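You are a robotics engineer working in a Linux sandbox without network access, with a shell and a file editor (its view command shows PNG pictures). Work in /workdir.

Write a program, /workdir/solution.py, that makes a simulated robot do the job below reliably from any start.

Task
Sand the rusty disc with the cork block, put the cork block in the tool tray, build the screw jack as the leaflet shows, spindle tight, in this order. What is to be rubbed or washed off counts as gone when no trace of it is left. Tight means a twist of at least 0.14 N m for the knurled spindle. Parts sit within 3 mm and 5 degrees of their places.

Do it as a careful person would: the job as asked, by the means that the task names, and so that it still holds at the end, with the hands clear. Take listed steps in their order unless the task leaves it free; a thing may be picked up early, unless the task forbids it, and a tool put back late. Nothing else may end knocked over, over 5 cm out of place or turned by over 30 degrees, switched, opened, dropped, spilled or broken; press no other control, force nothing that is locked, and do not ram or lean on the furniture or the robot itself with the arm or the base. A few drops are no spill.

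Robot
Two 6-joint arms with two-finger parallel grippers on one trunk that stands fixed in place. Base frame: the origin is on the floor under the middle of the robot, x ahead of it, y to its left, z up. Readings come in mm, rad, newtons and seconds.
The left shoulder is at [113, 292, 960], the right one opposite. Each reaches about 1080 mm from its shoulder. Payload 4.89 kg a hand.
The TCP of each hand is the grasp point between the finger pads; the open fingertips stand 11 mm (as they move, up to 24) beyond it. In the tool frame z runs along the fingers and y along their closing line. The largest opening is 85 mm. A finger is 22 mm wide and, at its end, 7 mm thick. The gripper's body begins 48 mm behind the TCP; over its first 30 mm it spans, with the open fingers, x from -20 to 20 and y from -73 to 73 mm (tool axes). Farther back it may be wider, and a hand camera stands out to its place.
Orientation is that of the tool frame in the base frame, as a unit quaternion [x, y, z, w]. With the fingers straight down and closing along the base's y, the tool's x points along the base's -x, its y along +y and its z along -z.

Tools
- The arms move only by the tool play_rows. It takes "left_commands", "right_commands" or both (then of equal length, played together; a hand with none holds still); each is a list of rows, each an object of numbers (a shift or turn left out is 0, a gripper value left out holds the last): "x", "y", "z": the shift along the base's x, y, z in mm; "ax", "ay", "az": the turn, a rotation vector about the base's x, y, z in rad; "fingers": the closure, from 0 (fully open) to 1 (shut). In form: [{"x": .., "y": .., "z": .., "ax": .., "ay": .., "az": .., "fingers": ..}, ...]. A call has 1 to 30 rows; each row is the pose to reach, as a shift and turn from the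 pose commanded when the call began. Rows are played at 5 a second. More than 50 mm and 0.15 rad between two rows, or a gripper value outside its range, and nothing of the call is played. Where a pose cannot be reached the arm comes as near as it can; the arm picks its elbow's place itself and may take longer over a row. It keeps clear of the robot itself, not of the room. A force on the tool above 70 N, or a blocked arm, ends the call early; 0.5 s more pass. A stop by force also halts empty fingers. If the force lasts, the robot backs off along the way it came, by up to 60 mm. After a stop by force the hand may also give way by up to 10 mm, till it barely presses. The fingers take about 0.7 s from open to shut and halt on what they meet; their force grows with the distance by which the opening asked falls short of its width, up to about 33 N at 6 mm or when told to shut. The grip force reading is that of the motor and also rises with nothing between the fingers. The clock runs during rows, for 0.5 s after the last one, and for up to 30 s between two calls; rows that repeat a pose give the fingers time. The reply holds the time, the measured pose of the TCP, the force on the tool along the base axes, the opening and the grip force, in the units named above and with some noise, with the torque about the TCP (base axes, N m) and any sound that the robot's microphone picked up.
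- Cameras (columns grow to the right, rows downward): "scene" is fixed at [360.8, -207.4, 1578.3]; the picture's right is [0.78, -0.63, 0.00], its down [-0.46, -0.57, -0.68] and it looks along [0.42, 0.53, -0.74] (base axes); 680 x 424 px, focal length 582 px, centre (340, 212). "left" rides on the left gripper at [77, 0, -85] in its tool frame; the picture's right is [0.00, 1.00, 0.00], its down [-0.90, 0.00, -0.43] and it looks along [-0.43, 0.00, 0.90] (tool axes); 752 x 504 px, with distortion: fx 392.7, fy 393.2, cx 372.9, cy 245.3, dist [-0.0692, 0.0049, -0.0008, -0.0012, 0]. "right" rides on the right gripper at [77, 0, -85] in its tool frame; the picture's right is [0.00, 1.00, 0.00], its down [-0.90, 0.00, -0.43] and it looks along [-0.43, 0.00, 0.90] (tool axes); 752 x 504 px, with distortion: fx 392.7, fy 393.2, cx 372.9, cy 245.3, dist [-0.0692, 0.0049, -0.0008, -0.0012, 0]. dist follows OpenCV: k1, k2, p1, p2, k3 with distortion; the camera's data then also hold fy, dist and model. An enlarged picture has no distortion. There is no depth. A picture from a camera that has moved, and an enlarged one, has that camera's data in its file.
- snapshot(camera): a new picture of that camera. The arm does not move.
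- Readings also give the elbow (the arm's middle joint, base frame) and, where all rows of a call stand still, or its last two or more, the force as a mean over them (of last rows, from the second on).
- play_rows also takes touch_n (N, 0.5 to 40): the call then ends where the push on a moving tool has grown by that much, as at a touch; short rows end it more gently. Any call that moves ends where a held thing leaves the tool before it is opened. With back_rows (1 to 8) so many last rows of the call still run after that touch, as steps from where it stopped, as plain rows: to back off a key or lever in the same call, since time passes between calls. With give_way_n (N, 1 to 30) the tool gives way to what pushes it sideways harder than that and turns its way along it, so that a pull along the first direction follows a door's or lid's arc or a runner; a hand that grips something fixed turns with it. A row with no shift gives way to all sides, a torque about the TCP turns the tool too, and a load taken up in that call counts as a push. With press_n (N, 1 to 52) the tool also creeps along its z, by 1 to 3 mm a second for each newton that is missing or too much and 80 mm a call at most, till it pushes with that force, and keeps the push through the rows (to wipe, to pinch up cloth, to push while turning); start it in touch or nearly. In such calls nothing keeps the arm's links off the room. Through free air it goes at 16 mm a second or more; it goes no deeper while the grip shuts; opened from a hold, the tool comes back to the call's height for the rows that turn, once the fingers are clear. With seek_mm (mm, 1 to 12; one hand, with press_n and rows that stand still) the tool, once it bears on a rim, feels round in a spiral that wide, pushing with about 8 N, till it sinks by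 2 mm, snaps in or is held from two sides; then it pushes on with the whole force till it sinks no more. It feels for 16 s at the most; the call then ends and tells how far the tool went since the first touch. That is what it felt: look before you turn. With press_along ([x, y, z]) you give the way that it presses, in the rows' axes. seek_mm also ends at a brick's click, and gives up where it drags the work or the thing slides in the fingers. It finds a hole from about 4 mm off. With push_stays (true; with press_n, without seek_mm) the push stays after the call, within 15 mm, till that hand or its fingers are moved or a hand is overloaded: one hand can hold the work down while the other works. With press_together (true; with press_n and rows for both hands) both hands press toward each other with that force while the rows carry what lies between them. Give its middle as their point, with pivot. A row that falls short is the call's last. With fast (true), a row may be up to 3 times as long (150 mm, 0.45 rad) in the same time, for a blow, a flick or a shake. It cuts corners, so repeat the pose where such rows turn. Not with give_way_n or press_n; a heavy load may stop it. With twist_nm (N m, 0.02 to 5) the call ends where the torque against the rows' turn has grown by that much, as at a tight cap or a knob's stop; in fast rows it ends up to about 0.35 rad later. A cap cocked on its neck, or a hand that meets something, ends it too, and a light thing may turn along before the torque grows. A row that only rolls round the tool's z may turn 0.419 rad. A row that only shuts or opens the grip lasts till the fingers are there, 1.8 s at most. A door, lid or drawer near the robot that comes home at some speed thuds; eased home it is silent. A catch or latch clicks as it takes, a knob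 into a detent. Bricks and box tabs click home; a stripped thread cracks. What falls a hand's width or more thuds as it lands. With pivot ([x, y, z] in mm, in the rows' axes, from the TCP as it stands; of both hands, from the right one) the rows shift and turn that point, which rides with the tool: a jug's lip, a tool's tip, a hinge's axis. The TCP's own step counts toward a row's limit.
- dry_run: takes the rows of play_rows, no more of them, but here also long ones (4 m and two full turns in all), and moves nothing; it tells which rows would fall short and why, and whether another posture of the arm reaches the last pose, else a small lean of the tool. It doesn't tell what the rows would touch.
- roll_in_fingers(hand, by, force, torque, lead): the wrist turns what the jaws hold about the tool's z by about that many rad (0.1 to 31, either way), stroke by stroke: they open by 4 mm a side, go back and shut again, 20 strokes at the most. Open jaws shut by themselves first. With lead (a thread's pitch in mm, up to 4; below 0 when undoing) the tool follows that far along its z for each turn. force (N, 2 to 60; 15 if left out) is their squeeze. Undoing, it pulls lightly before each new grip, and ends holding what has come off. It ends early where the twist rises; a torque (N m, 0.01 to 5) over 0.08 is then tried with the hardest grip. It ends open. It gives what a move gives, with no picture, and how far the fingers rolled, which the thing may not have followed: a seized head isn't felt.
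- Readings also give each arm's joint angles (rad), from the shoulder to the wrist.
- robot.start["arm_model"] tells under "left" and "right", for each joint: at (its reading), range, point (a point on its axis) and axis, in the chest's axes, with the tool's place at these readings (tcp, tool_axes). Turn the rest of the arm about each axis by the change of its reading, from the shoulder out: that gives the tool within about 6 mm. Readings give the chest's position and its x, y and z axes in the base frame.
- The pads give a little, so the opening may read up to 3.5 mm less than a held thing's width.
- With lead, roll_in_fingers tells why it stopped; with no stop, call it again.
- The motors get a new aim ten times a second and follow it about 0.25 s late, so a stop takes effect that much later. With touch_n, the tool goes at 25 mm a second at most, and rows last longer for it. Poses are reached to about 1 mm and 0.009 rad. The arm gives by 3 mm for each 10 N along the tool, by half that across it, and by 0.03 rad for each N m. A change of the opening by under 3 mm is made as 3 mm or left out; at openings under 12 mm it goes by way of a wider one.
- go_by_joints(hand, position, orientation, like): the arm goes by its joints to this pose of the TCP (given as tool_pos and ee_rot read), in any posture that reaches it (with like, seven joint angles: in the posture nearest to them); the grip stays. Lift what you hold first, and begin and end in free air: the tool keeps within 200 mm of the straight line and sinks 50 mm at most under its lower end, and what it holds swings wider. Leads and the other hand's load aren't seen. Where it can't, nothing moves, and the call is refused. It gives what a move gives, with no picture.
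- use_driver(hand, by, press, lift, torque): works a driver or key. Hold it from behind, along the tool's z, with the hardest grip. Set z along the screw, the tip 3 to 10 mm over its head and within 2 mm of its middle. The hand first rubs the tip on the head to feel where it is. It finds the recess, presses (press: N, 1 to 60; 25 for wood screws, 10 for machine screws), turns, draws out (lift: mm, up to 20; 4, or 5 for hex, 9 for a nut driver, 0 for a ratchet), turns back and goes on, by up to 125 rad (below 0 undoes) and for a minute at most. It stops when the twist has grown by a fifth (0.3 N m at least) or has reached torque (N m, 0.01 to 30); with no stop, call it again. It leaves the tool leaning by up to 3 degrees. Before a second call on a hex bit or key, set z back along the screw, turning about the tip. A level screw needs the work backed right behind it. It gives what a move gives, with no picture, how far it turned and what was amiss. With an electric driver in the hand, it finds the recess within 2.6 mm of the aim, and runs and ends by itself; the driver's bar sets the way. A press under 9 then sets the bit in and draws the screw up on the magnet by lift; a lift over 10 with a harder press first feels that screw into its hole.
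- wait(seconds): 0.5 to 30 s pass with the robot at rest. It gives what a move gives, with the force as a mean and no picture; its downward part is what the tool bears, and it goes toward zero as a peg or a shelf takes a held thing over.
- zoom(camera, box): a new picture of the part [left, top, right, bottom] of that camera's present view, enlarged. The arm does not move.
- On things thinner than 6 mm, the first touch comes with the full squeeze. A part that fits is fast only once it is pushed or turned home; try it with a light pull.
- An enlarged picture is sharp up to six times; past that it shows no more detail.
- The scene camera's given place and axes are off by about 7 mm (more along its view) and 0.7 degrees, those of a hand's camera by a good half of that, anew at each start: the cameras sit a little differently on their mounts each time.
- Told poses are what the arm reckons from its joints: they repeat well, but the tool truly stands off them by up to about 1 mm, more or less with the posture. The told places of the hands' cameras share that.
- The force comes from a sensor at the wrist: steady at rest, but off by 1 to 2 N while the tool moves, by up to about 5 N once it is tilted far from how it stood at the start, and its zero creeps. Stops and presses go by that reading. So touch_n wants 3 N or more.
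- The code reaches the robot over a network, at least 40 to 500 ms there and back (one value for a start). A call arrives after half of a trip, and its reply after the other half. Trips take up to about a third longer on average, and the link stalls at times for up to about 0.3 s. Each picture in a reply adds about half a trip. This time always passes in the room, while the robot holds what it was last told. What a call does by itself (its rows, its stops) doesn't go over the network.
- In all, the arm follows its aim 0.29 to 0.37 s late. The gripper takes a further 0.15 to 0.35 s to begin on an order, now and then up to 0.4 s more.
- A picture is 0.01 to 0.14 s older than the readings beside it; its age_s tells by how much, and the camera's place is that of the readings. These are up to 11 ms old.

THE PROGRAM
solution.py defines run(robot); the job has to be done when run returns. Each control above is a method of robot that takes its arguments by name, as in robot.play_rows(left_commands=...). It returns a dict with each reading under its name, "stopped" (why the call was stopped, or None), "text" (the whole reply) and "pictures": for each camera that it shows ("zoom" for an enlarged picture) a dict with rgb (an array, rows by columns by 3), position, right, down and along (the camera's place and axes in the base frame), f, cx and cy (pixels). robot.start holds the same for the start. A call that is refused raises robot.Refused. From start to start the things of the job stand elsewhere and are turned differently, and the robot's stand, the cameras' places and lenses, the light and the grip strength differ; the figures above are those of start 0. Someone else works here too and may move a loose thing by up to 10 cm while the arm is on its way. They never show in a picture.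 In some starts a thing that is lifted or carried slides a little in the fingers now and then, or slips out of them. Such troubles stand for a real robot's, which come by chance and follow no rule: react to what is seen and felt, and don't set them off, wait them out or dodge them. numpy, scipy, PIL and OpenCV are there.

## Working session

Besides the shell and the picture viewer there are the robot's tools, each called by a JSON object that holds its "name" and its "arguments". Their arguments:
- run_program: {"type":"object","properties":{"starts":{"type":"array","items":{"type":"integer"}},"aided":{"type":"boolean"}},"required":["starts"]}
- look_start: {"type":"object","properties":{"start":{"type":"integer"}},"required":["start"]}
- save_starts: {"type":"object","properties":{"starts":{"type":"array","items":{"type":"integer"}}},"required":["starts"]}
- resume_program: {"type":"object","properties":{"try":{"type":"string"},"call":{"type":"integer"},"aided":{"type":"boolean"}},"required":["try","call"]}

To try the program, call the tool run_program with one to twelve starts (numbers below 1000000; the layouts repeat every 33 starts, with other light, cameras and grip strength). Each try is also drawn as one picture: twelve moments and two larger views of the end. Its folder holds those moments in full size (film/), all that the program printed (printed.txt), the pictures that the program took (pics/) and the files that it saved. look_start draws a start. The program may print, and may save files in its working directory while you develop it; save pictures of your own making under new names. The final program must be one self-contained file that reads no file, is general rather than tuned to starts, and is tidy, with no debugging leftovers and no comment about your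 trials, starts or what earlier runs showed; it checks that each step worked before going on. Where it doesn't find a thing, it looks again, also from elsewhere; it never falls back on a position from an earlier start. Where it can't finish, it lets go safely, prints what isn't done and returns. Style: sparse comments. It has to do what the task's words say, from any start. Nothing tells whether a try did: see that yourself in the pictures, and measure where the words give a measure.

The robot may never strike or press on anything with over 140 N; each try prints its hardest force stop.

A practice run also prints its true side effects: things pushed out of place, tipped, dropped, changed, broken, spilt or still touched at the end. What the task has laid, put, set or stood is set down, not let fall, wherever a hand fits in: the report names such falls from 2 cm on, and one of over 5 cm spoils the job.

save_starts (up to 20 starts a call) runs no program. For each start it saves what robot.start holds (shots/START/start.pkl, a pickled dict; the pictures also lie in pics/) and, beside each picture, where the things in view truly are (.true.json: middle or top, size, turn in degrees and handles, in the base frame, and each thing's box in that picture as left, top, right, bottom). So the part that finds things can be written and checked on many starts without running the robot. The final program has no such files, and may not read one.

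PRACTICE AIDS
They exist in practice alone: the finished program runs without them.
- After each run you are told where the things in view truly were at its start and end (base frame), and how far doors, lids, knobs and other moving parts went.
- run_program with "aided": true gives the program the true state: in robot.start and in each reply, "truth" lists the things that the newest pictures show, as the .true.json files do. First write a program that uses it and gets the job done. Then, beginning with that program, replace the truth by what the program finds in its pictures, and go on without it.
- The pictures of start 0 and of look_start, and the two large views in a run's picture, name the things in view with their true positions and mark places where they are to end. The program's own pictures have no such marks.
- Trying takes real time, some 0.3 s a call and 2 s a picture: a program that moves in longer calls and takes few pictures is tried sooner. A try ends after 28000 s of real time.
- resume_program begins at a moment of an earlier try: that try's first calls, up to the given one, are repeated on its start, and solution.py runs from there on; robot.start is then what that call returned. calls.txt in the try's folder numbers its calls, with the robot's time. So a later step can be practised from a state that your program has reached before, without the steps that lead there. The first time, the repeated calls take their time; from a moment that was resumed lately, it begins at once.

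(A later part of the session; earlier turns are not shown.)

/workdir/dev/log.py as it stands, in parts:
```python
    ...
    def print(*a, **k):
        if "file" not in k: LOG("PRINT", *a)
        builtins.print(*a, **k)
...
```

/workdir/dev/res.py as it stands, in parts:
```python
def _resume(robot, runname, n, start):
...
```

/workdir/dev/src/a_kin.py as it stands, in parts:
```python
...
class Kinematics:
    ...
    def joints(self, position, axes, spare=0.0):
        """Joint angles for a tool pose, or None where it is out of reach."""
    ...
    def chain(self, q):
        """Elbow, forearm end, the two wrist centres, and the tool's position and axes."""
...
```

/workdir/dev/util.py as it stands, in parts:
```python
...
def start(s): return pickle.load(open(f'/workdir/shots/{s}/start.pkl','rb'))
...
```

```bash
cd /workdir; cat dev/src/g_scene.py
```

```text
LOOSE = ("tray", "block", "saddle", "ring", "disc", "spindle")
AREA = lattice(196, 432, 4) + [-36, 92, 0]
OVERVIEW = [(-90, 230, 15), (-90, 30, 15), (-90, -170, 15)]

# For each part: what carries it, the height of its origin over that one's, and how deep it goes in or over.
SEATS = {"spindle": ("body", 84.0, 7.0), "ring": ("body", 97.5, 28.0), "saddle": ("body", 117.0, 17.0),
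         "disc": ("saddle", 13.1, 3.0)}

# How far above its seat a part is let go: the spindle on the thread's start, the disc with the fingers on the rim.
LET_GO = {"spindle": 15.7, "disc": 3.2}

# The likeness from which a match is believed.
CREDIBLE = {"rack": 0.6, "tray": 0.65, "block": 0.65, "disc": 0.6, "ring": 0.52, "saddle": 0.6, "spindle": 0.42}


def leeway(name):
    """How far a first guess may be off; the rack and the tray always stand flat on the table."""
    return (5, 5, 0.2, 1e-4, 1e-4, 0.3) if name in ("rack", "tray") else (5, 5, 3, 0.15, 0.15, 0.3)


def squared_up(thing, slight=0.08):
    """The pose with a slight tilt taken out, and with a round thing's y axis level."""
    up = thing.axes[2]
    if abs(up).max() > np.cos(slight) and (thing.name == "block" or abs(up).argmax() == 2):
        return thing.at(axes=thing.axes @ turn(unit(np.cross(up.round(), up) + 1e-12) * np.arccos(min(abs(up).max(), 1))))
    if thing.name == "block":
        return thing
    return thing.at(axes=lying(heading(thing.axis), np.arcsin(up[2])))


def facing(thing, direction):
    return thing if thing.axis @ direction > 0 else thing.at(axes=thing.axes @ DOWN)


class Scene:
    """What is known of the bench, and the looking that keeps it up to date."""

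    def __init__(self, robot):
        self.robot = robot
        self.arms = [Arm(robot, hand) for hand in ("left", "right")]
        self.mount, self.room, self.things = np.zeros(6), [], {}
        self.load, self.width, self.missing = None, 0.0, {}

    def others(self, name=None):
        return [thing for thing in self.things.values() if thing.name != name]

    def obstacles(self, name=None):
        return self.room + self.others(name)

    def held(self):
        return Thing(self.load.name, self.arm.position + self.arm.axes @ self.load.position,
                     self.arm.axes @ self.load.axes, self.load.shape)

    def check(self, stopped=None):
        if self.load is not None and self.arm.gap < self.width - 5:
            name, self.missing[self.load.name], self.load = self.load.name, self.held().position, None
            raise Trouble(f"the {name} slipped out of the fingers")
        if stopped:
            raise Trouble("a move was stopped: " + stopped[:120])

    def travel(self, q, gap=None):
        path = None if q is None else self.arm.route(q, self.obstacles(), gap or self.arm.gap, self.load)
        if path is None:
            raise Trouble("there is no free way for the arm")
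        self.check(self.arm.follow(path, gap))

    def snapshot(self):
        return View(self.robot.snapshot(camera=self.arm.hand)["pictures"][self.arm.hand], self.arm.gap, self.mount)

    def look(self, target, distance, spin=None, slant=0.0, row=-0.19):
        row = row if self.load is None else -0.42
        viewpoints = (self.arm.viewpoint(target, distance + more, spin, slant, row, self.obstacles(), self.load)
                      for more in (0, 40, 100))
        self.travel(next((q for q in viewpoints if q is not None), None), OPEN if self.load is None else None)
        view = self.snapshot()
        if self.load is not None:
            view.hide(self.held())
        return view

    def recalibrate(self, views):
        self.mount = calibrate(views)
        for view in views:
            view.set_mount(self.mount)
        return views

    def take_arm(self, target):
        """Works with the arm nearest to the target from now on, and parks the other."""
        self.arm, idle = sorted(self.arms, key=lambda arm: np.linalg.norm(target - arm.kinematics.base))
        park = idle.kinematics.joints(idle.kinematics.base + [405, 110 * idle.kinematics.side, 170], tool_axes(0))
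        self.check(idle.follow(idle.route(park, [], OPEN)))

    def find_body(self, aim):
        self.take_arm(aim)
        views = self.recalibrate([self.look(aim, *stand) for stand in
                                  ((480, -1.3, 0.15), (560, 0, 0.75), (420, 0, 0), (480, 1.3, 0.15))])
        grid = aim + lattice(360, 360, 8)
        stances = [(grid + UP * z, spins(4, np.pi / 2)) for z in range(-120, 121, 15)]
        score, body = scan("body", views, stances, spread=(10, 10, 20, 0.001, 0.001, 0.3), reach=9)
        return (body, views) if score > 0.55 else (None, views)

    def survey(self):
        scene = View(self.robot.start["pictures"]["scene"])
        sight = scene.frame[:, 2]
        aim = scene.eye + sight * (self.robot.start["chest position"][2] - 200 - scene.eye[2]) / sight[2]
        aim[:2] *= min(1.0, 850 / np.hypot(*aim[:2]))
        for angle in (0, -0.35, 0.35, -0.7, 0.7):
            body, views = self.find_body(turn_z(angle) @ aim)
            if body and min(self.arms, key=lambda a: np.linalg.norm(body.position - a.kinematics.base)) is not self.arm:
                body, views = self.find_body(body.position)
            if body:
                break
        else:
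            raise Trouble("the jack's body is not to be seen")
        score, holder = scan("holder", views, [(body.position + lattice(240, 240, 4), RESTS["holder"][0][1])], [body])
        if score < 0.4:
            raise Trouble("the disc's holder is not to be seen")
        body = body.at(axes=max(spins(4, axes=body.axes), key=lambda a: (body.position - holder.position) @ a[:, 1]))
        self.room = [Thing("room", body.position, body.axes, ROOM),
                     *[Thing("leaflet", body.place([45, y, 0]), body.axes @ LEAFLET_AXES, LEAFLET) for y in (-100, 100)]]
        self.things = {"body": body, "holder": holder}
        overview = [self.look(body.place(point), 380) for point in OVERVIEW]
        close = [self.look(body.place([-10, -45, 35]), 215, spin, slant)
                 for spin, slant in ((-1.6, 0.2), (0, 0.75), (0, 0), (1.6, 0.2), (2.9, 0.2))]
        views = self.recalibrate(overview + close + views)
        for thing in (body, holder):
            stances = [(thing.position + lattice(12, 12, 3) + UP * z, [thing.axes]) for z in range(-15, 16, 3)]
            score, thing = scan(thing.name, views[:8], stances, self.others(thing.name), spread=(3, 3, 3, 1e-4, 1e-4, 0.1))
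            LOG(thing.name, score, thing.position, self.mount)
            if score < 0.6:
                raise Trouble(f"the {thing.name} cannot be made out")
            self.things[thing.name] = thing
        body, holder = self.things["body"], self.things["holder"]
        score, leaflet = find_leaflet(views, body)
        LOG("leaflet", score, body.local(leaflet.position))
        self.room = [self.room[0].at(body.position, body.axes), *([leaflet] if score > 0.4 else self.room[1:])]
        self.things["disc"] = Thing("disc", holder.place([0, 0, 23.5]), holder.axes)
        for name in ("rack", "tray", "block", "saddle", "ring", "spindle"):
            self.find(name, first=views[:3])
        LOG("found", *[f"{n} {t.position.round(1)}" for n, t in self.things.items()])

    def stances(self, name, points, tumbled=True):
        """Where a thing may rest over these points: on the table, on something flat, or on the jack."""
        ground = np.column_stack([points[:, :2], np.full(len(points), self.room[0].position[2])])
        floors, others = np.zeros(len(points)), self.others(name)
        for height, other in product((4, 20, 28, 35), others if name in HOLDS else []):
            floors[other.distance(ground + (height - 1) * UP) < 0] = height
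        stances = []
        for height, turns in RESTS[name][:None if tumbled else 1]:
            positions = ground + np.outer(floors + height, UP)
            room = np.min([other.distance(positions) for other in [*others, *self.room[1:2]]], axis=0)
            stances.append((positions[room > min(height / 2, 10) - 3], turns))
        if name in SEATS and SEATS[name][0] in self.things:
            stances.append((self.seat(name).position + np.outer(np.arange(0, 32, 3), UP), spins(1)))
        if name == "spindle":
            stances += [(self.things["body"].place(76 * UP) + np.outer(np.arange(21, 34, 3), axes[:, 2]), [axes])
                        for rise in (0.83, 1.1, 1.33) for axes in spins(16, axes=lying(0, rise))]
        return stances

    def seat(self, name):
        carrier, height, _ = SEATS[name]
        return Thing(name, self.things[carrier].place(height * UP), self.things["body"].axes)

    def on_jack(self, name):
        if name not in self.things:
            return False
        offset = self.things["body"].local(self.things[name].position)
        return np.hypot(*offset[:2]) < 20 and offset[2] > 70

    def sweeps(self, near, views):
        if views:
            yield views
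        if near is not None:
            yield [self.look(np.r_[near[:2], self.room[0].position[2] + 15], 330, row=-0.1)]
        if not views:
            yield [self.look(self.room[0].place(point), 380) for point in OVERVIEW]
        for x, slant, spin in ((-170, 0.45, 0), (-30, 0.1, None)):
            for y in (-230, -70, 90, 250, 400):
                yield [self.look(self.room[0].place([x, y, 15]), 270, spin, slant, row=-0.1)]

    def find(self, name, near=None, first=()):
        self.things.pop(name, None)
        self.missing[name] = near
        for views in self.sweeps(near, first):
            stances = self.stances(name, self.room[0].place(AREA), views is not first)
            score, thing = scan(name, views, stances, self.others(), spread=leeway(name))
            LOG("find", name, score, thing and thing.position, thing and thing.axes[2])
            if score > CREDIBLE[name] + 0.07 and len(views) > 1 and name != "disc":
                self.note(thing, views)
            elif score < CREDIBLE[name] / 2 or not self.examine(thing):
                continue
            del self.missing[name]
            return
        raise Trouble(f"the {name} is not to be seen")

    def note(self, thing, views):
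        """Notes a thing's pose, as lying flat where that suits the views about as well."""
        others, flat = self.others(thing.name), squared_up(thing, 0.26)
        on_saddle = thing.name == "disc" and self.on_jack("saddle")
        if on_saddle and np.linalg.norm(thing.position - self.seat("disc").position) < 5:
            flat = self.seat("disc")
        if abs(flat.axes[2]).max() > 0.9999:
            flat = fit(flat, views, others, (*leeway(thing.name)[:3], 1e-4, 1e-4, 0.1), reach=2)
            if likeness(flat, views, others) > likeness(thing, views, others) - 0.05:
                thing = flat
        self.things[thing.name] = squared_up(thing)
        if on_saddle and self.on_jack("disc"):
            spread = (1.5, 1.5, 1.5, 1e-4, 1e-4, 0.1)
            self.things["saddle"] = fit(self.things["saddle"], views, self.others("saddle"), spread, reach=2)

    def examine(self, thing):
        """Looks closely from two sides, and notes the thing if it is about where it is expected."""
        name, others = thing.name, self.others(thing.name)
        self.things[name] = thing
        spin = wrap(heading(-self.arm.axes[:, 0]) - heading(thing.position - self.arm.kinematics.base))
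        views = [self.look(thing.position, 200, s, 0.4, row=-0.05) for s in (spin, spin - np.copysign(1.8, spin))]
        del self.things[name]
        found = fit(thing, views, others, leeway(name))
        rival = scan(name, views, self.stances(name, thing.position + lattice(21, 21, 3)), others, spread=leeway(name))
        score, found = max((likeness(found, views, others), found), rival, key=lambda result: result[0])
        LOG("examine", name, score, found.position, found.position - thing.position, found.axes[2])
        if score <= CREDIBLE[name]:
            return False
        self.note(found, views)
        if name == "disc":
            disc, top = facing(self.things[name], UP), thing.axis
            if disc.axis[2] > 0.7:
                top = UP if any(shows_groove(disc, view) for view in views) else -UP
            self.things[name] = facing(disc, top)
            LOG("face", self.things[name].axis)
        return True

    def confirm(self, thing):
        if not self.examine(thing):
            self.find(thing.name, thing.position)

    def update(self, name, view, play=3.0):
        """Corrects a thing's pose from one view; False where the view shows that it is no longer there."""
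        thing, others = self.things[name], self.others(name) + ([self.held()] if self.load else [])
        if len(visible_outline(view, thing, others)[0]) < 0.3 * len(thing.shape.edges):
            return True
        tilt = 1e-4 if abs(thing.axes[2]).max() > 0.9999 and name != "spindle" else 0.03
        found = fit(thing, [view], others, (play, play, 0.05, tilt, tilt, play / 40), reach=play + 1)
        score = likeness(found, [view], others)
        LOG("update", name, score, found.position - thing.position)
        if score < CREDIBLE.get(name, 0.6) - 0.12:
            return False
        self.things[name] = squared_up(found)
        return True
```

```bash
cd /workdir; cat dev/src/h_job.py; cat dev/log.py dev/mk.sh dev/sum.sh dev/res.py
```

```text
STROKE = (18.0, 6.0)
TWIST = 0.25


class Job(Scene):
    def __init__(self, robot):
        super().__init__(robot)
        self.sanded = self.tight = False
        self.snags, self.mishaps = [], 0

    def planner(self, name=None):
        return Planner(self.arm, self.obstacles(name), self.snags)

    def go_near(self, position, axes, gap=None):
        self.travel(self.arm.kinematics.joints(position, axes), gap)

    def clear_off(self):
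        """Moves the hand up or back, whichever has more room; gives why it was stopped, if both were."""
        arm, planner = self.arm, self.planner()
        ways = [UP] if self.load is not None else [-arm.axes[:, 2], unit(UP - arm.axes[:, 2]), UP]

        def crowding(way):
            rooms = np.array([planner.room(arm.position + far * way, arm.axes, arm.gap) for far in (8, 20, 35, 50)])
            return np.exp(-np.maximum(rooms, -10) / 4).sum()

        for way in sorted(ways, key=crowding):
            stopped = arm.line(arm.position + 50 * way, touch_n=10)
            if not stopped:
                break
        return stopped

    def recheck_load(self, view):
        """Notes where the thing has slid by more than the camera errs; rounded edges make it seem farther off."""
        expected, axes = self.held(), self.arm.axes
        ray = unit(expected.position - view.eye)
        score, thing = fit_in_hand(expected.at(expected.position + 1.5 * ray), view, axes)
        shift = thing.position - 1.5 * ray - expected.position
        errors = [abs(shift @ ray) / 4.5, np.linalg.norm(np.cross(shift, ray)) / 1.6,
                  np.linalg.norm(turn_between(expected.axes, thing.axes)) / 0.08]
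        LOG("inhand", expected.name, score, np.array(errors), shift @ axes, np.degrees(turn_between(expected.axes, thing.axes) @ axes)[1])
        if score > 0.35 and max(errors) > 1:
            likely, doubt = np.diag([1.5, 1.5, 5.0]) ** 2, 0.2 * np.eye(3) + 4 * np.outer(ray, ray)
            shift = likely @ np.linalg.solve(likely + doubt, shift)
            self.load = Thing(thing.name, self.load.position + shift @ axes, axes.T @ thing.axes)

    def pick(self, name, errands, holds=HOLDS):
        """Takes a thing so that it can be brought to one goal of each errand; False where no hold serves."""
        watched = [n for n in LOOSE if n == name or (n in self.things and not self.on_jack(n))]
        for _ in range(4):
            plan = self.planner(name).choose(self.things[name], holds[name], [errand() for errand in errands])
            if plan is None:
                return False
            hold, pose, gap = plan
            position, axes = hand_for(hold.load, pose)
            self.go_near(position - STANDOFF * axes[:, 2], axes, gap)
            view = self.snapshot()
            moved = [n for n in watched if not self.update(n, view)]
            if not moved:
                break
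            for other in moved:
                self.find(other, self.things[other].position)
            stayed = name in moved and np.linalg.norm(self.things[name].position - pose.position) < 3
            watched = [] if stayed else [name]
        else:
            raise Trouble(f"the {name} is not where it was seen")
        thing = self.things[name]
        pose = min(alike(thing), key=lambda p: np.linalg.norm(turn_between(pose.axes, p.axes)))
        position, axes = hand_for(hold.load, pose)
        LOG("pick", name, "cost", hold.cost, "gap", gap, "z", axes[:, 2], "at", thing.position, thing.axis)
        self.missing[name] = thing.position
        self.snags.append((position, axes))
        self.check(self.arm.line(position - 8 * axes[:, 2], axes, step=5, touch_n=6))
        if not self.arm.line(position, axes, step=3, rest=1, touch_n=6):
            self.arm.settle(position, axes)
        if np.linalg.norm(position - self.arm.position) > 2.5:
            raise Trouble(f"the fingers do not get around the {name}")
        self.arm.grip(0)
        if abs(self.arm.gap - hold.width + 1) > 3.5:
            self.arm.grip(gap)
            raise Trouble(f"the fingers did not close on the {name}")
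        del self.things[name], self.missing[name], self.snags[-1]
        self.mishaps = 0
        self.width, self.load = hold.width, hold.load.at(hold.load.position + (position - self.arm.position) @ axes * [1, 0, 1])
        self.check(self.arm.line(position + 40 * UP, axes, rest=1))
        self.recheck_load(self.snapshot())
        return True

    def lower(self, errand, carrier=None):
        """Brings the held thing down on one of the errand's goals until it touches, and gives that pose."""
        for _ in range(4):
            _, goal = self.planner().way_to_put(self.load, self.width, errand(), self.arm.q)
            if goal is None:
                raise Misheld(f"the {self.load.name} cannot be brought there as it is held")
            position, axes = hand_for(self.load, goal.pose)
            self.go_near(position + (goal.entry + 28) * UP, axes)
            view = self.snapshot()
            self.recheck_load(view)
            if carrier and not self.update(carrier, view, 3.0 if carrier == "tray" else 0.5):
                if carrier == "tray":
                    self.find(carrier, self.things[carrier].position)
                    continue
            goal = min(errand(), key=lambda g: np.linalg.norm(g.pose.position - goal.pose.position)
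                       + 100 * np.linalg.norm(turn_between(g.pose.axes, goal.pose.axes)))
            LOG("lower", self.load.name, "shift", hand_for(self.load, goal.pose)[0] - position, "z", axes[:, 2])
            if np.linalg.norm(turn_between(axes, hand_for(self.load, goal.pose)[1])) < 0.06:
                break
        position, axes = hand_for(self.load, goal.pose)
        above = position + (goal.entry + 5) * UP
        if not self.arm.line(above, axes, step=5, rest=1, touch_n=6):
            self.arm.settle(above, axes)
            self.arm.line(position - 8 * UP, axes, step=1.5, touch_n=5)
        self.check()
        LOG("touch", self.arm.position - position, self.arm.force)
        return goal.pose

    def release(self):
        thing, self.load = self.held(), None
        self.things[thing.name], self.missing[thing.name] = thing, thing.position
        self.arm.grip(min(self.width + 12, OPEN))
        self.check(self.clear_off())
        del self.missing[thing.name]
        self.confirm(thing)

    def free_places(self, name):
        """Goals on the open table, from where the thing is easy to take again."""
        room, others, planner, sites, goals = self.room[0], self.others(name), self.planner(name), [], []
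        near = self.things[name].position if name in self.things else self.held().position
        for point in room.place(lattice(50, 280, 25) + [-85, 100, 0]):
            space = min(other.distance(point + np.outer([5, 20, 40], UP)).min() for other in others)
            if space > 40:
                sites.append((np.linalg.norm(point - near) / 400 + max(70 - space, 0) / 15, point))
        for height, axes, cost, holds in LAYS[name]:
            options = (Goal(Thing(name, point + height * UP, spin), cost=cost + more)
                       for more, point in sorted(sites, key=lambda site: site[0]) for spin in spins(12, axes=axes))
            goals += islice((goal for goal in options if any(
                way[0] < 1.2 for hold in holds for way in planner.ways_to_take(goal.pose, hold))), 80)
        return goals

    def set_down(self):
        name = self.load.name
        places = self.free_places(name)
        self.lower(lambda: places)
        self.release()

    def shift(self, name):
        """Moves a thing to a free place."""
        places = self.free_places(name)
        if not self.pick(name, [lambda: places], SHIFTS):
            return False
        self.set_down()
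        return True

    def take(self, name, errands):
        """Takes a thing for the errands, after moving it or its neighbours where there is too little room."""
        if self.load is not None and self.load.name != name:
            self.set_down()
        for _ in range(4):
            if self.load is not None or self.pick(name, errands):
                return
            if not any(self.shift(other) for other in self.in_the_way(name, errands)):
                break
        raise Trouble(f"there is no way to take the {name}")

    def in_the_way(self, name, errands):
        for other in ("spindle", "saddle", "ring", "block"):
            if other != name and other in self.things and not self.on_jack(other) and not (other == "block" and self.sanded):
                planner = Planner(self.arm, [thing for thing in self.obstacles(name) if thing.name != other])
                if planner.choose(self.things[name], HOLDS[name], [errand() for errand in errands]):
                    yield other
        yield name

    def sanding_places(self):
        disc = self.things["disc"]
        sway = [(x, y, 0) for x, y in corners(STROKE[0] + 2, STROKE[1] + 2)]
        return [Goal(Thing("block", disc.position + 19.5 * UP, axes), sway=sway) for axes in spins(24, axes=disc.axes)]

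    def tray_places(self):
        tray, goals = self.things["tray"], []
        for x, y, angle in product((0, -8, 8, -16, 16, -26, 26), (0, -7, 7, -14, 14), (0, 0.22, -0.22, 0.45, -0.45, 1.57)):
            feet = np.array([(*corner, 0) for corner in corners(40, 24)]) @ turn_z(angle).T + [x, y, 0]
            margin = ([59.8, 44.8] - abs(feet[:, :2])).min()
            goals += [Goal(Thing("block", tray.place([x, y, 20]), axes), cost=max(16 - margin, 0) / 10)
                      for axes in spins(2, axes=tray.axes @ turn_z(angle)) if margin > 4]
        return goals

    def bed(self):
        holder = self.things["holder"]
        return Thing("disc", holder.place(23.5 * UP), holder.axes)

    def bedded(self):
        disc = self.things.get("disc")
        return disc is not None and np.linalg.norm(disc.position - self.bed().position) < 3.5 and disc.axis[2] > 0.99

    def warmth_of_disc(self, q):
        self.travel(q)
        view = self.snapshot()
        if not self.update("disc", view, 1.0):
            self.confirm(self.things["disc"])
            if not self.bedded():
                raise Trouble("the disc has left its holder")
        points = self.things["disc"].place(spots(np.arange(2, 23, 2.5), 3.5))
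        return sample(view.warmth(1.5), view.project(points))

    def rub(self, rounds):
        goal = self.lower(self.sanding_places)
        position, axes = hand_for(self.load, goal)
        if abs(self.arm.position[2] - position[2]) > 5:
            raise Trouble("the block did not come to rest on the disc")
        phases = np.arange(1, 31) * 2 * np.pi / 30
        offsets = np.column_stack([STROKE[0] * np.sin(5 * phases), STROKE[1] * np.sin(phases), 0 * phases])
        for _ in range(rounds):
            middle = np.r_[position[:2], self.arm.position[2]]
            self.check(self.arm.play([(middle + goal.axes @ offset, axes) for offset in offsets],
                                     press_n=12, press_along=[0, 0, -1]))
        self.check(self.arm.line(position + 35 * UP, axes))

    def sand(self):
        if self.sanded:
            return
        if not self.bedded():
            places = [Goal(pose, 4.0) for pose in alike(self.bed())]
            self.take("disc", [lambda: places])
            self.lower(lambda: places)
            self.release()
        self.take("block", [self.sanding_places, self.tray_places])
        if not self.bedded():
            raise Trouble("the disc does not lie in its holder")
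        q = self.arm.viewpoint(self.things["disc"].position, 230, None, 0.15, -0.36, self.obstacles(), self.load)
        before = self.warmth_of_disc(q)
        for rounds in (3, 2, 2, 2, 3, 3, 3):
            self.rub(rounds)
            warmth = self.warmth_of_disc(q)
            LOG("rust", np.percentile(warmth, [5, 50, 95, 100]), np.percentile(before - warmth, [5, 50, 95, 100]))
            if np.median(warmth) < 0.3 and np.ptp(warmth) < 0.2 and np.percentile(before - warmth, 95) < 0.03:
                self.sanded = True
                return
            before = warmth
        raise Misheld("the rust does not come off")

    def stowed(self):
        if "block" not in self.things:
            return False
        block = self.things["block"]
        feet = self.things["tray"].local(block.place([(x, y, -16) for x, y in corners(40, 24)]))
        LOG("stowed?", feet.mean(axis=0), abs(feet - 4 * UP).max(axis=0))
        return (abs(feet - 4 * UP) < [62, 47, 4]).all()

    def stow(self):
        if not self.stowed():
            self.take("block", [self.tray_places])
            self.lower(self.tray_places, "tray")
            self.release()
            if not self.stowed():
                raise Trouble("the block does not lie in the tray")

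    def stands(self, name):
        return self.on_jack(name) and self.things[name].axis[2] > 0.99

    def seated(self, name):
        if not self.stands(name):
            return False
        thing = self.things[name]
        offset = thing.position - self.seat(name).position
        aside, high = (1.4, 1.0) if name == "disc" else (1.8, 2.5)
        LOG("seated?", name, offset, np.degrees(np.arccos(min(1,thing.axis[2]))))
        return np.hypot(*offset[:2]) < aside and abs(offset[2]) < high and thing.axis[2] > 0.997

    def insert(self, name):
        carrier, _, entry = SEATS[name]

        def places():
            seat = self.seat(name)
            return [Goal(pose, entry) for pose in alike(seat.at(seat.position + LET_GO.get(name, 0) * UP))]

        self.take(name, [places])
        goal = self.lower(places, carrier)
        if name != "disc" and self.held().position[2] - goal.position[2] > 2.6:
            self.arm.play([(self.arm.position, self.arm.axes)] * 4, press_n=9, seek_mm=3, press_along=[0, 0, -1])
            self.check()
            LOG("seek", self.held().position - goal.position, self.arm.force)
            self.recheck_load(self.snapshot())
        if self.held().position[2] - goal.position[2] > 3.2 or abs(self.held().axis[2]) < 0.99:
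            raise Trouble(f"the {name} did not go into its place")
        self.release()

    def screw(self):
        if self.tight:
            return
        if not self.stands("spindle"):
            self.insert("spindle")
        if not self.stands("spindle"):
            raise Trouble("the spindle does not stand in the body")
        spindle, seat = self.things["spindle"], self.seat("spindle")
        hold = next(top_holds("spindle", 40, -5))
        ways = self.planner("spindle").ways_to_take(seat.at(np.r_[seat.position[:2], spindle.position[2]]), hold)
        _, _, pose, gap = min(ways, key=lambda way: way[0])
        position, axes = hand_for(hold.load, pose)
        self.go_near(position + 50 * UP, axes, gap)
        self.check(self.arm.line(position, axes, step=5, rest=1, touch_n=6))
        self.arm.settle(position, axes)
        for _ in range(3):
            reply = self.arm.note(self.robot.roll_in_fingers(hand=self.arm.hand, by=31, lead=4, torque=TWIST))
            LOG("roll", reply["stopped"], reply.get("fingers rolled"), self.arm.position - position)
            if reply["stopped"]:
                break
        self.check(self.arm.line(self.arm.position + 55 * UP))
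        self.confirm(spindle.at(np.r_[seat.position[:2], spindle.position[2] + self.arm.position[2] - 55 - position[2]]))
        self.tight = "torque asked" in (reply["stopped"] or "") and self.seated("spindle")
        if not self.tight:
            raise Trouble("the spindle is not home and tight")

    def stack(self, name):
        if not self.seated(name):
            self.insert(name)
            if not self.seated(name):
                raise Trouble(f"the {name} does not sit in its place")

    def review(self):
        for name in ("tray", "block", "disc"):
            self.confirm(self.things[name])
        self.stow()
        self.stack("disc")

    def back_off(self):
        if self.load is None and self.arm.gap < 10:
            self.arm.grip(20)
        if self.room and clearance(self.arm.spheres(self.arm.q, self.arm.gap, self.load), self.obstacles()) < 25:
            self.clear_off()

    def attempt(self, step):
        for _ in range(8):
            try:
                self.check()
                for name, near in list(self.missing.items()):
                    self.find(name, near)
                if self.load is not None and self.mishaps > 1:
                    self.set_down()
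                step()
                return True
            except (Trouble, self.robot.Refused) as trouble:
                print("Trying again:", trouble)
                self.mishaps += 2 if isinstance(trouble, Misheld) else 1
                self.back_off()
        return False

    def withdraw(self):
        if self.load is not None:
            self.missing = {}
            self.attempt(lambda: self.load is None or self.set_down())
        if self.room and self.load is None:
            self.missing = {}
            self.attempt(lambda: self.look(self.room[0].place([-60, 0, 15]), 400))


def run(robot):
    job = Job(robot)
    steps = [("find the things", job.survey),
             ("sand the disc", job.sand),
             ("put the block in the tray", job.stow),
             ("screw the spindle in tight", job.screw),
             ("put the ring on the spindle", lambda: job.stack("ring")),
             ("put the saddle on the spindle", lambda: job.stack("saddle")),
             ("lay the disc in the saddle", lambda: job.stack("disc")),
             ("check the result", job.review)]
    while steps and job.attempt(steps[0][1]):
        LOG("done", steps[0][0])
        steps.pop(0)
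    job.withdraw()
    print("Not done: " + "; ".join(title for title, _ in steps) if steps else "The job is done.")


def LOG(*a):
    def f(x):
        if isinstance(x, np.ndarray): return np.array2string(x, precision=2, suppress_small=True)
        if isinstance(x, float): return f"{x:.2f}"
        return str(x)
    for name in ("log.txt", "trace.txt"):
        with open(name, "a") as o: print(f"[{NCALL[0]}]", *map(f, a), file=o)
NCALL = [0]
JOBS = []
_run = run
_init = Job.__init__
def _init2(self, robot):
    _init(self, robot); JOBS.append(self)
Job.__init__ = _init2
def _state():
    j = JOBS[0]
    t = lambda x: x and (x.name, x.position, x.axes)
    return dict(things={n: t(x) for n, x in j.things.items()}, room=[t(x) for x in j.room], load=t(j.load), mount=j.mount,
                hand=j.arm.hand, pos=j.arm.position, axes=j.arm.axes, q=j.arm.q, gap=j.arm.gap, width=j.width)
def run(robot):
    import traceback, builtins, pickle, os, time
    os.makedirs("s", exist_ok=True)
    t0 = time.process_time()
    class P:
        def __getattr__(s, k):
            v = getattr(robot, k)
            if k in ("start", "Refused"): return v
            def g(*a, **kw):
                NCALL[0] += 1
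                r = v(*a, **kw)
                h = JOBS[0].arm.hand
                with open("trace.txt", "a") as o:
                    print(f"[{NCALL[0]}]", k, {a: (len(b) if a.endswith("commands") else b) for a, b in kw.items()}, f"cpu {time.process_time()-t0:.0f}",
                          *[r.get(x) for x in ("t", h + "_tool_pos", h + "_contact_force", h + "_ft_torque", h + "_finger_gap", "sound") if x in r],
                          [l for l in r["text"].split("\n") if l.startswith(("stopped", "sound", "heard", "felt", "note"))] or "", file=o)
                if r.get("pictures") and k in ("snapshot", "zoom"):
                    p = dict(next(iter(r["pictures"].values()))); rgb = np.asarray(p.pop("rgb"), np.uint8)
                    cv2.imwrite(f"s/{NCALL[0]:03d}.png", rgb[..., ::-1])
                    pickle.dump((p, _state()), open(f"s/{NCALL[0]:03d}.pkl", "wb"))
                return r
            return g
    global print
    def print(*a, **k):
        if "file" not in k: LOG("PRINT", *a)
        builtins.print(*a, **k)
    try: _run(P())
    except Exception:
        LOG(traceback.format_exc()); builtins.print(traceback.format_exc()[-500:])
    LOG("cpu", time.process_time() - t0)
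#!/bin/bash
cd /workdir; cat dev/src/*.py dev/log.py $1 > solution.py; python3 -c "import ast;ast.parse(open('solution.py').read())"
#!/bin/bash
for d in /workdir/runs/$1*; do echo "== $(basename $d) $(tail -1 $d/log.txt)"; grep -E "PRINT Try|PRINT Not|Traceback|seek|find .* \[|face.*-1\.\]" $d/log.txt | grep -v "^\[2[4-9]\] find" | cut -c1-130 | head -${2:-14}; grep -E "pick" $d/log.txt | awk '{printf "%s:%s ", $3,$5} END {print ""}'; done


def _resume(robot, runname, n, start):
    import pickle
    st0 = pickle.load(open(f"/workdir/shots/{start}/start.pkl", "rb"))
    for k in ("arm_model",):
        if k not in robot.start: robot.start[k] = st0[k]
    p, st = pickle.load(open(f"/workdir/runs/{runname}/s/{n:03d}.pkl", "rb"))
    job = Job(robot)
    job.arm = job.arms[st["hand"] == "right"]
    job.mount, job.width = st["mount"], st["width"]
    job.things = {k: Thing(*v) for k, v in st["things"].items()}
    job.room = [Thing(*v, sh) for v, sh in zip(st["room"], (ROOM, LEAFLET))]
    job.load = st["load"] and Thing(*st["load"])
    return job
```

```bash
cd /workdir; ls runs/023_start100; cat runs/023_start100/log.txt | cut -c1-220 | sed -n 1,200p | grep -n -E "PRINT|pick|find saddle|examine saddle" | head -60
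```

```text
calls.txt
film
film.png
log.txt
pics
printed.txt
s
solution.py
trace.txt
7:[25] find saddle 0.94 [742.95 280.24 753.6 ] [-0.03  0.    1.  ]
16:[31] pick block cost 0.00 gap 64 z [ 0. -0. -1.] at [657.88 195.27 755.41] [-0.  0.  1.]
39:[81] pick spindle cost 0 gap 56 z [ 0.02 -0.02 -1.  ] at [848.57 583.29 758.74] [-0.74  0.68 -0.03]
47:[104] pick spindle cost 0.04 gap 56 z [-0.   -0.7  -0.71] at [784.6  604.75 759.13] [0.   1.   0.01]
60:[139] pick ring cost 0.00 gap 48 z [-0.  0. -1.] at [772.52 479.97 773.17] [ 0. -0.  1.]
71:[162] pick saddle cost 0.00 gap 74 z [ 0. -0. -1.] at [743.02 280.34 753.6 ] [-0.  0.  1.]
73:[171] PRINT Trying again: the saddle slipped out of the fingers
74:[173] find saddle 0.94 [720.97 358.52 753.42] [ 0.02  0.   -1.  ]
75:[177] examine saddle 0.89 [720.01 358.63 752.89] [-0.96  0.1  -0.52] [-0.03  0.01 -1.  ]
77:[180] pick saddle cost 4.60 gap 74 z [ 0.24  0.88 -0.41] at [719.93 358.62 753.27] [-0.  0. -1.]
78:[185] PRINT Trying again: the fingers do not get around the saddle
79:[187] find saddle 0.93 [719.85 359.04 754.6 ] [-0.02 -0.01 -1.  ]
80:[191] examine saddle 0.88 [720.08 358.78 752.97] [ 0.23 -0.25 -1.63] [-0.03  0.01 -1.  ]
82:[194] pick saddle cost 4.60 gap 74 z [ 0.23  0.88 -0.41] at [719.81 358.51 753.28] [ 0.  0. -1.]
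83:[199] PRINT Trying again: the fingers do not get around the saddle
84:[201] find saddle 0.93 [719.81 358.67 754.28] [-0.02 -0.01 -1.  ]
85:[205] examine saddle 0.88 [719.92 358.62 752.89] [ 0.1  -0.05 -1.39] [-0.03  0.01 -1.  ]
87:[208] pick saddle cost 4.60 gap 74 z [ 0.23  0.88 -0.41] at [719.99 358.88 753.24] [ 0.  0. -1.]
88:[213] PRINT Trying again: the fingers do not get around the saddle
89:[215] find saddle 0.93 [720.07 359.03 754.46] [-0.03 -0.01 -1.  ]
90:[219] examine saddle 0.89 [719.89 358.53 753.41] [-0.18 -0.5  -1.05] [-0.03  0.01 -1.  ]
92:[222] pick saddle cost 4.60 gap 74 z [ 0.23  0.88 -0.41] at [719.74 358.3  753.65] [-0.  0. -1.]
93:[227] PRINT Trying again: the fingers do not get around the saddle
94:[229] find saddle 0.93 [719.68 359.01 755.02] [-0.02 -0.   -1.  ]
95:[233] examine saddle 0.88 [720.17 358.61 752.99] [ 0.49 -0.41 -2.03] [-0.03  0.01 -1.  ]
97:[236] pick saddle cost 4.60 gap 74 z [ 0.23  0.88 -0.41] at [719.86 358.69 753.27] [-0.  0. -1.]
98:[241] PRINT Trying again: the fingers do not get around the saddle
99:[243] find saddle 0.93 [720.01 358.63 754.77] [-0.02 -0.01 -1.  ]
100:[247] examine saddle 0.89 [719.96 358.73 752.9 ] [-0.05  0.1  -1.87] [-0.03  0.01 -1.  ]
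102:[250] pick saddle cost 4.60 gap 74 z [ 0.23  0.88 -0.41] at [719.93 358.92 753.21] [-0.  0. -1.]
103:[255] PRINT Trying again: the fingers do not get around the saddle
104:[257] find saddle 0.93 [719.83 358.79 754.82] [-0.03 -0.01 -1.  ]
105:[261] examine saddle 0.88 [720.19 358.73 752.66] [ 0.36 -0.06 -2.16] [-0.03  0.01 -1.  ]
107:[264] pick saddle cost 4.60 gap 74 z [ 0.23  0.88 -0.41] at [719.78 358.89 753.05] [-0. -0. -1.]
108:[269] PRINT Trying again: the fingers do not get around the saddle
109:[271] PRINT Not done: put the saddle on the spindle; lay the disc in the saddle; check the result
```

```bash
cd /workdir; grep -n -B12 -A14 "do not get around" runs/023_start100/trace.txt | sed -n 1,70p | cut -c1-260
```

```text
251-[177] snapshot {'camera': 'left'} cpu 49 
252-[177] examine saddle 0.89 [720.01 358.63 752.89] [-0.96  0.1  -0.52] [-0.03  0.01 -1.  ]
253-[178] play_rows {'left_commands': 13} cpu 52 490.2 [702.9, 341.0, 809.7] [1.4, 1.2, 1.6] [-0.28, 0.18, 0.15] 74.0 
254-[179] play_rows {'left_commands': 13} cpu 52 493.6 [700.8, 287.8, 788.5] [2.4, 2.6, 2.4] [-0.47, 0.26, 0.28] 74.0 
255-[180] snapshot {'camera': 'left'} cpu 52 
256-[180] update saddle 0.86 [-0.18 -0.05 -0.  ]
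257-[180] pick saddle cost 4.60 gap 74 z [ 0.24  0.88 -0.41] at [719.93 358.62 753.27] [-0.  0. -1.]
258-[181] play_rows {'left_commands': 13, 'touch_n': 6} cpu 52 495.1 [701.5, 291.3, 786.4] [1.9, 2.1, 2.7] [-0.46, 0.23, 0.22] 74.0 
259-[182] play_rows {'left_commands': 23, 'touch_n': 6} cpu 52 496.2 [701.5, 291.3, 786.4] [2.3, 1.9, 2.4] [-0.42, 0.25, 0.26] 74.0 
260-[183] play_rows {'left_commands': 8, 'touch_n': 20} cpu 52 497.2 [701.5, 291.3, 786.4] [2.3, 2.1, 2.5] [-0.44, 0.25, 0.27] 74.0 
261-[184] play_rows {'left_commands': 8, 'touch_n': 20} cpu 52 498.2 [701.5, 291.3, 786.4] [2.2, 1.9, 2.7] [-0.45, 0.26, 0.26] 74.0 
262-[185] play_rows {'left_commands': 8, 'touch_n': 20} cpu 52 499.2 [701.5, 291.3, 786.4] [2.2, 2.1, 2.6] [-0.45, 0.24, 0.25] 74.0 
263:[185] PRINT Trying again: the fingers do not get around the saddle
264-[186] play_rows {'left_commands': 17} cpu 52 503.6 [746.4, 365.1, 981.2] [0.7, -0.1, 0.9] [0.02, 0.03, 0.02] 85.2 
265-[187] snapshot {'camera': 'left'} cpu 52 
266-[187] find saddle 0.93 [719.85 359.04 754.6 ] [-0.02 -0.01 -1.  ]
267-[188] play_rows {'left_commands': 5} cpu 53 506.6 [719.6, 359.5, 854.4] [0.5, 0.0, 0.3] [0.0, 0.07, 0.03] 85.2 
268-[189] snapshot {'camera': 'left'} cpu 53 
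269-[190] play_rows {'left_commands': 15} cpu 53 510.6 [721.0, 358.7, 854.4] [0.9, 0.0, 0.3] [-0.02, 0.12, 0.01] 85.2 
270-[191] snapshot {'camera': 'left'} cpu 53 
271-[191] examine saddle 0.88 [720.08 358.78 752.97] [ 0.23 -0.25 -1.63] [-0.03  0.01 -1.  ]
272-[192] play_rows {'left_commands': 13} cpu 56 516.8 [701.8, 342.0, 809.3] [0.9, 1.1, 1.6] [-0.26, 0.11, 0.12] 74.0 
273-[193] play_rows {'left_commands': 13} cpu 56 520.2 [701.3, 287.8, 788.0] [2.7, 2.6, 2.9] [-0.52, 0.29, 0.31] 74.0 
274-[194] snapshot {'camera': 'left'} cpu 56 
275-[194] update saddle 0.87 [-0.38 -0.33 -0.  ]
276-[194] pick saddle cost 4.60 gap 74 z [ 0.23  0.88 -0.41] at [719.81 358.51 753.28] [ 0.  0. -1.]
277-[195] play_rows {'left_commands': 13, 'touch_n': 6} cpu 56 521.9 [703.4, 292.8, 785.2] [2.3, 2.2, 2.5] [-0.47, 0.26, 0.27] 74.0 
278-[196] play_rows {'left_commands': 23, 'touch_n': 6} cpu 56 523.1 [703.3, 292.8, 785.2] [2.8, 2.1, 2.7] [-0.46, 0.29, 0.33] 74.0 
279-[197] play_rows {'left_commands': 8, 'touch_n': 20} cpu 56 524.1 [703.3, 292.8, 785.2] [2.6, 2.2, 2.5] [-0.46, 0.27, 0.31] 74.0 
280-[198] play_rows {'left_commands': 8, 'touch_n': 20} cpu 56 525.1 [703.3, 292.8, 785.2] [2.7, 2.4, 2.6] [-0.48, 0.28, 0.31] 74.0 
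281-[199] play_rows {'left_commands': 8, 'touch_n': 20} cpu 56 526.1 [703.3, 292.8, 785.2] [2.5, 2.2, 2.4] [-0.44, 0.26, 0.29] 74.0 
282:[199] PRINT Trying again: the fingers do not get around the saddle
283-[200] play_rows {'left_commands': 17} cpu 56 530.4 [746.2, 365.4, 981.7] [0.5, 0.1, 0.4] [0.0, 0.03, 0.01] 85.2 
284-[201] snapshot {'camera': 'left'} cpu 56 
285-[201] find saddle 0.93 [719.81 358.67 754.28] [-0.02 -0.01 -1.  ]
286-[202] play_rows {'left_commands': 5} cpu 57 533.3 [719.4, 358.7, 853.7] [0.5, -0.4, 0.3] [0.07, 0.05, 0.02] 85.2 
287-[203] snapshot {'camera': 'left'} cpu 57 
288-[204] play_rows {'left_commands': 15} cpu 57 537.3 [720.6, 359.3, 854.3] [0.2, 0.0, 0.4] [0.0, 0.02, 0.01] 85.2 
289-[205] snapshot {'camera': 'left'} cpu 57 
290-[205] examine saddle 0.88 [719.92 358.62 752.89] [ 0.1  -0.05 -1.39] [-0.03  0.01 -1.  ]
291-[206] play_rows {'left_commands': 13} cpu 60 543.6 [701.7, 341.8, 810.3] [1.3, 1.1, 1.6] [-0.25, 0.16, 0.17] 74.0 
292-[207] play_rows {'left_commands': 13} cpu 60 547.0 [701.2, 287.0, 787.1] [2.4, 2.4, 2.7] [-0.48, 0.27, 0.29] 74.0 
293-[208] snapshot {'camera': 'left'} cpu 60 
294-[208] update saddle 0.86 [-0.05  0.2  -0.  ]
295-[208] pick saddle cost 4.60 gap 74 z [ 0.23  0.88 -0.41] at [719.99 358.88 753.24] [ 0.  0. -1.]
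296-[209] play_rows {'left_commands': 13, 'touch_n': 6} cpu 60 548.4 [702.8, 291.1, 785.6] [2.3, 2.1, 2.7] [-0.48, 0.26, 0.26] 74.0 
297-[210] play_rows {'left_commands': 23, 'touch_n': 6} cpu 60 549.6 [702.8, 291.1, 785.5] [2.0, 2.4, 2.7] [-0.49, 0.24, 0.23] 74.0 
298-[211] play_rows {'left_commands': 8, 'touch_n': 20} cpu 60 550.6 [702.8, 291.1, 785.5] [1.9, 2.4, 2.6] [-0.48, 0.24, 0.21] 74.0 
299-[212] play_rows {'left_commands': 8, 'touch_n': 20} cpu 60 551.6 [702.8, 291.1, 785.5] [2.1, 2.1, 2.7] [-0.48, 0.24, 0.24] 74.0 
300-[213] play_rows {'left_commands': 8, 'touch_n': 20} cpu 60 552.6 [702.8, 291.1, 785.5] [1.8, 2.0, 2.7] [-0.47, 0.23, 0.21] 74.0 
301:[213] PRINT Trying again: the fingers do not get around the saddle
302-[214] play_rows {'left_commands': 17} cpu 60 556.9 [746.0, 365.8, 981.3] [0.5, 0.0, 0.5] [-0.01, 0.01, 0.03] 85.2 
303-[215] snapshot {'camera': 'left'} cpu 60 
304-[215] find saddle 0.93 [720.07 359.03 754.46] [-0.03 -0.01 -1.  ]
305-[216] play_rows {'left_commands': 5} cpu 61 559.9 [720.3, 358.5, 854.9] [0.6, -0.2, 0.0] [0.04, 0.08, 0.01] 85.2 
306-[217] snapshot {'camera': 'left'} cpu 61 
307-[218] play_rows {'left_commands': 15} cpu 61 563.9 [720.4, 359.2, 853.5] [0.9, -0.3, -0.7] [0.06, 0.13, 0.03] 85.2 
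308-[219] snapshot {'camera': 'left'} cpu 61 
309-[219] examine saddle 0.89 [719.89 358.53 753.41] [-0.18 -0.5  -1.05] [-0.03  0.01 -1.  ]
310-[220] play_rows {'left_commands': 13} cpu 64 570.1 [702.1, 342.4, 810.2] [1.3, 0.9, 1.7] [-0.25, 0.16, 0.15] 74.0 
311-[221] play_rows {'left_commands': 13} cpu 64 573.5 [701.0, 287.1, 788.2] [2.2, 2.1, 2.4] [-0.43, 0.27, 0.27] 74.0 
312-[222] snapshot {'camera': 'left'} cpu 64 
313-[222] update saddle 0.86 [-0.24 -0.31 -0.  ]
314-[222] pick saddle cost 4.60 gap 74 z [ 0.23  0.88 -0.41] at [719.74 358.3  753.65] [-0.  0. -1.]
315-[223] play_rows {'left_commands': 13, 'touch_n': 6} cpu 64 575.2 [703.3, 294.7, 784.8] [2.4, 2.0, 2.3] [-0.42, 0.25, 0.31] 74.0 
316-[224] play_rows {'left_commands': 22, 'touch_n': 6} cpu 64 576.4 [703.2, 294.7, 784.7] [2.4, 1.9, 2.4] [-0.42, 0.26, 0.3] 74.0 
317-[225] play_rows {'left_commands': 8, 'touch_n': 20} cpu 64 577.4 [703.2, 294.7, 784.7] [2.4, 2.1, 2.5] [-0.46, 0.26, 0.29] 74.0 
318-[226] play_rows {'left_commands': 8, 'touch_n': 20} cpu 64 578.4 [703.2, 294.7, 784.7] [2.7, 1.9, 2.5] [-0.44, 0.28, 0.32] 74.0 
319-[227] play_rows {'left_commands': 8, 'touch_n': 20} cpu 64 579.4 [703.2, 294.6, 784.7] [2.4, 1.9, 2.4] [-0.43, 0.25, 0.29] 74.0 
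320:[227] PRINT Trying again: the fingers do not get around the saddle
```

```bash
cd /workdir; sed -n 178,186p runs/023_start100/calls.txt | cut -c1-400; cat > dev/x.py <<'EOF'
EOF
cat dev/res.py > dev/x.py; cat >> dev/x.py <<'EOF'

def _run(robot):
    job = _resume(robot, "023_start100", 180, 100 % 33)
    arm = job.arm
    print(arm.position, arm.q, arm.kinematics.limits.tolist())
    print(robot.start["right_tool_pos"], robot.start["right_elbow"], robot.start["left_elbow"])
    z = arm.axes[:, 2]
    rows = [dict(zip("xyz", map(float, z * d))) for d in (5, 10, 20, 40, 70)]
    r = robot.dry_run(left_commands=rows)
    print({k: v for k, v in r.items() if k != "pictures"})
    for d in (0, 10, 20, 40, 70):
        q = arm.kinematics.joints(arm.position + z * d, arm.axes)
        print(d, q, [c.round(0) for c in arm.kinematics.chain(q)[:5]])
    rows = [dict(zip("xyz", map(float, z * d))) for d in (5, 10, 15, 20)]
    r = robot.play_rows(left_commands=rows, touch_n=6)
    print({k: v for k, v in r.items() if k != "pictures"})
EOF
dev/mk.sh dev/x.py
```

```text
178 490.2 s play_rows
179 493.6 s play_rows
180 493.7 s snapshot
181 495.1 s play_rows
182 496.2 s play_rows
183 497.2 s play_rows
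184 498.2 s play_rows
185 499.2 s play_rows
186 503.6 s play_rows
```

{"name": "resume_program", "arguments": {"try": "023_start100", "call": 180}}

```text
start 100: the program ran to its end; ended at 495 s after 2 calls; force stops 0; side effects: none; picture: runs/024_start100/film.png
truly, at the start (base frame, mm): cork block middle [658.0, 195.0, 756.0], turned -76.0 degrees; rusty disc middle [805.0, 175.0, 763.0], turned 0.0 degrees; tool tray top [750.0, 70.0, 744.0], turned -96.0 degrees; thrust ring middle [772.0, 480.0, 773.0], turned -99.0 degrees; jack saddle middle [743.0, 280.0, 754.0], turned 108.0 degrees; knurled spindle middle [847.0, 585.0, 760.0], turned -43.0 degrees; vice screw bar middle [430.0, 585.0, 846.0], turned to 0.0 degrees (shut 0.0, open 200.0); vice jaw middle [430.0, 660.0, 870.0], slid to 0.0 (shut 0.0, open 80.0); tool tray middle [750.0, 70.0, 747.0], turned -96.0 degrees; top tool cabinet drawer middle [769.0, -400.0, 872.0], slid to 0.0 (shut 0.0, open 375.0)
truly, at the end (base frame, mm): 
truly, parts that move: vice screw bar turns from 0 (shut) to 200 (open) degrees: 0 at the start, 0 to 0 on the way, 0 at the end; vice jaw slides from 0 (shut) to 80 (open) mm: 0 at the start, 0 to 0 on the way, 0 at the end; top tool cabinet drawer slides from 0 (shut) to 375 (open) mm: 0 at the start, 0 to 0 on the way, 0 at the end
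y([ 385.,  317., 1214.]), array([594., 250., 889.]), array([553., 123., 889.]), array([648.,  92., 879.]), array([706., 305., 780.])]
40 [ 0.28067458  0.95273043  1.62591739  2.54285716  2.71833292 -1.53220325] [array([ 393.,  324., 1206.]), array([594., 266., 875.]), array([557., 138., 875.]), array([653., 110., 871.]), array([710., 323., 772.])]
70 [ 0.23876293  0.98984576  1.63133356  2.67841071  2.71788307 -1.63422393] [array([ 405.,  336., 1193.]), array([594., 290., 853.]), array([563., 160., 853.]), array([660., 136., 859.]), array([717., 349., 760.])]
{'stopped': None, 'text': "t: 495.1\nleft_tool_pos: [701.8, 291.0, 786.4]\nleft_ee_rot: [0.667, 0.51, 0.431, -0.33]\nleft_contact_force: [2.4, 2.6, 2.5]\nleft_ft_torque: [-0.46, 0.26, 0.27]\nleft_finger_gap: 74.0\nleft_grip_force: 0.1\nleft_joint angles: [0.33, 0.915, 0.0, 1.607, 2.379, 2.714, -1.414]\nleft_elbow: [376.0, 304.2, 1219.1]\nleft hand out of reach, approached as far as the arm can: row 2 (row 2: the arm would meet the robot's body; short by 6.0 mm and 0.0 rad)\nright_tool_pos: [465.1, -309.4, 1129.6]\nright_ee_rot: [-0.001, 1.0, 0.0, 0.001]\nright_contact_force: [-0.1, 0.1, 0.4]\nright_ft_torque: [-0.04, -0.02, 0.0]\nright_finger_gap: 85.2\nright_grip_force: 0.1\nright_joint angles: [-0.059, -0.225, 0.0, 1.801, 1.58, 1.571, -0.059]\nright_elbow: [-33.9, -407.1, 1374.1]\nleft joints allow a turn about the tool's z of: [0.0, -1.745]\nchest position: [-0.1, 0.2, 960.0]\nchest axes: [[1.0, 0.0, 0.0], [0.0, 1.0, 0.0], [0.0, 0.0, 1.0]]", 't': 495.1, 'left_tool_pos': [701.8, 291.0, 786.4], 'left_ee_rot': [0.667, 0.51, 0.431, -0.33], 'left_contact_force': [2.4, 2.6, 2.5], 'left_ft_torque': [-0.46, 0.26, 0.27], 'left_finger_gap': 74.0, 'left_grip_force': 0.1, 'left_joint angles': [0.33, 0.915, 0.0, 1.607, 2.379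, 2.714, -1.414], 'left_elbow': [376.0, 304.2, 1219.1], 'left hand out of reach, approached as far as the arm can': "row 2 (row 2: the arm would meet the robot's body; short by 6.0 mm and 0.0 rad)", 'right_tool_pos': [465.1, -309.4, 1129.6], 'right_ee_rot': [-0.001, 1.0, 0.0, 0.001], 'right_contact_force': [-0.1, 0.1, 0.4], 'right_ft_torque': [-0.04, -0.02, 0.0], 'right_finger_gap': 85.2, 'right_grip_force': 0.1, 'right_joint angles': [-0.059, -0.225, 0.0, 1.801, 1.58, 1.571, -0.059], 'right_elbow': [-33.9, -407.1, 1374.1], "left joints allow a turn about the tool's z of": [0.0, -1.745], 'chest position': [-0.1, 0.2, 960.0], 'chest axes': [[1.0, 0.0, 0.0], [0.0, 1.0, 0.0], [0.0, 0.0, 1.0]]}
```

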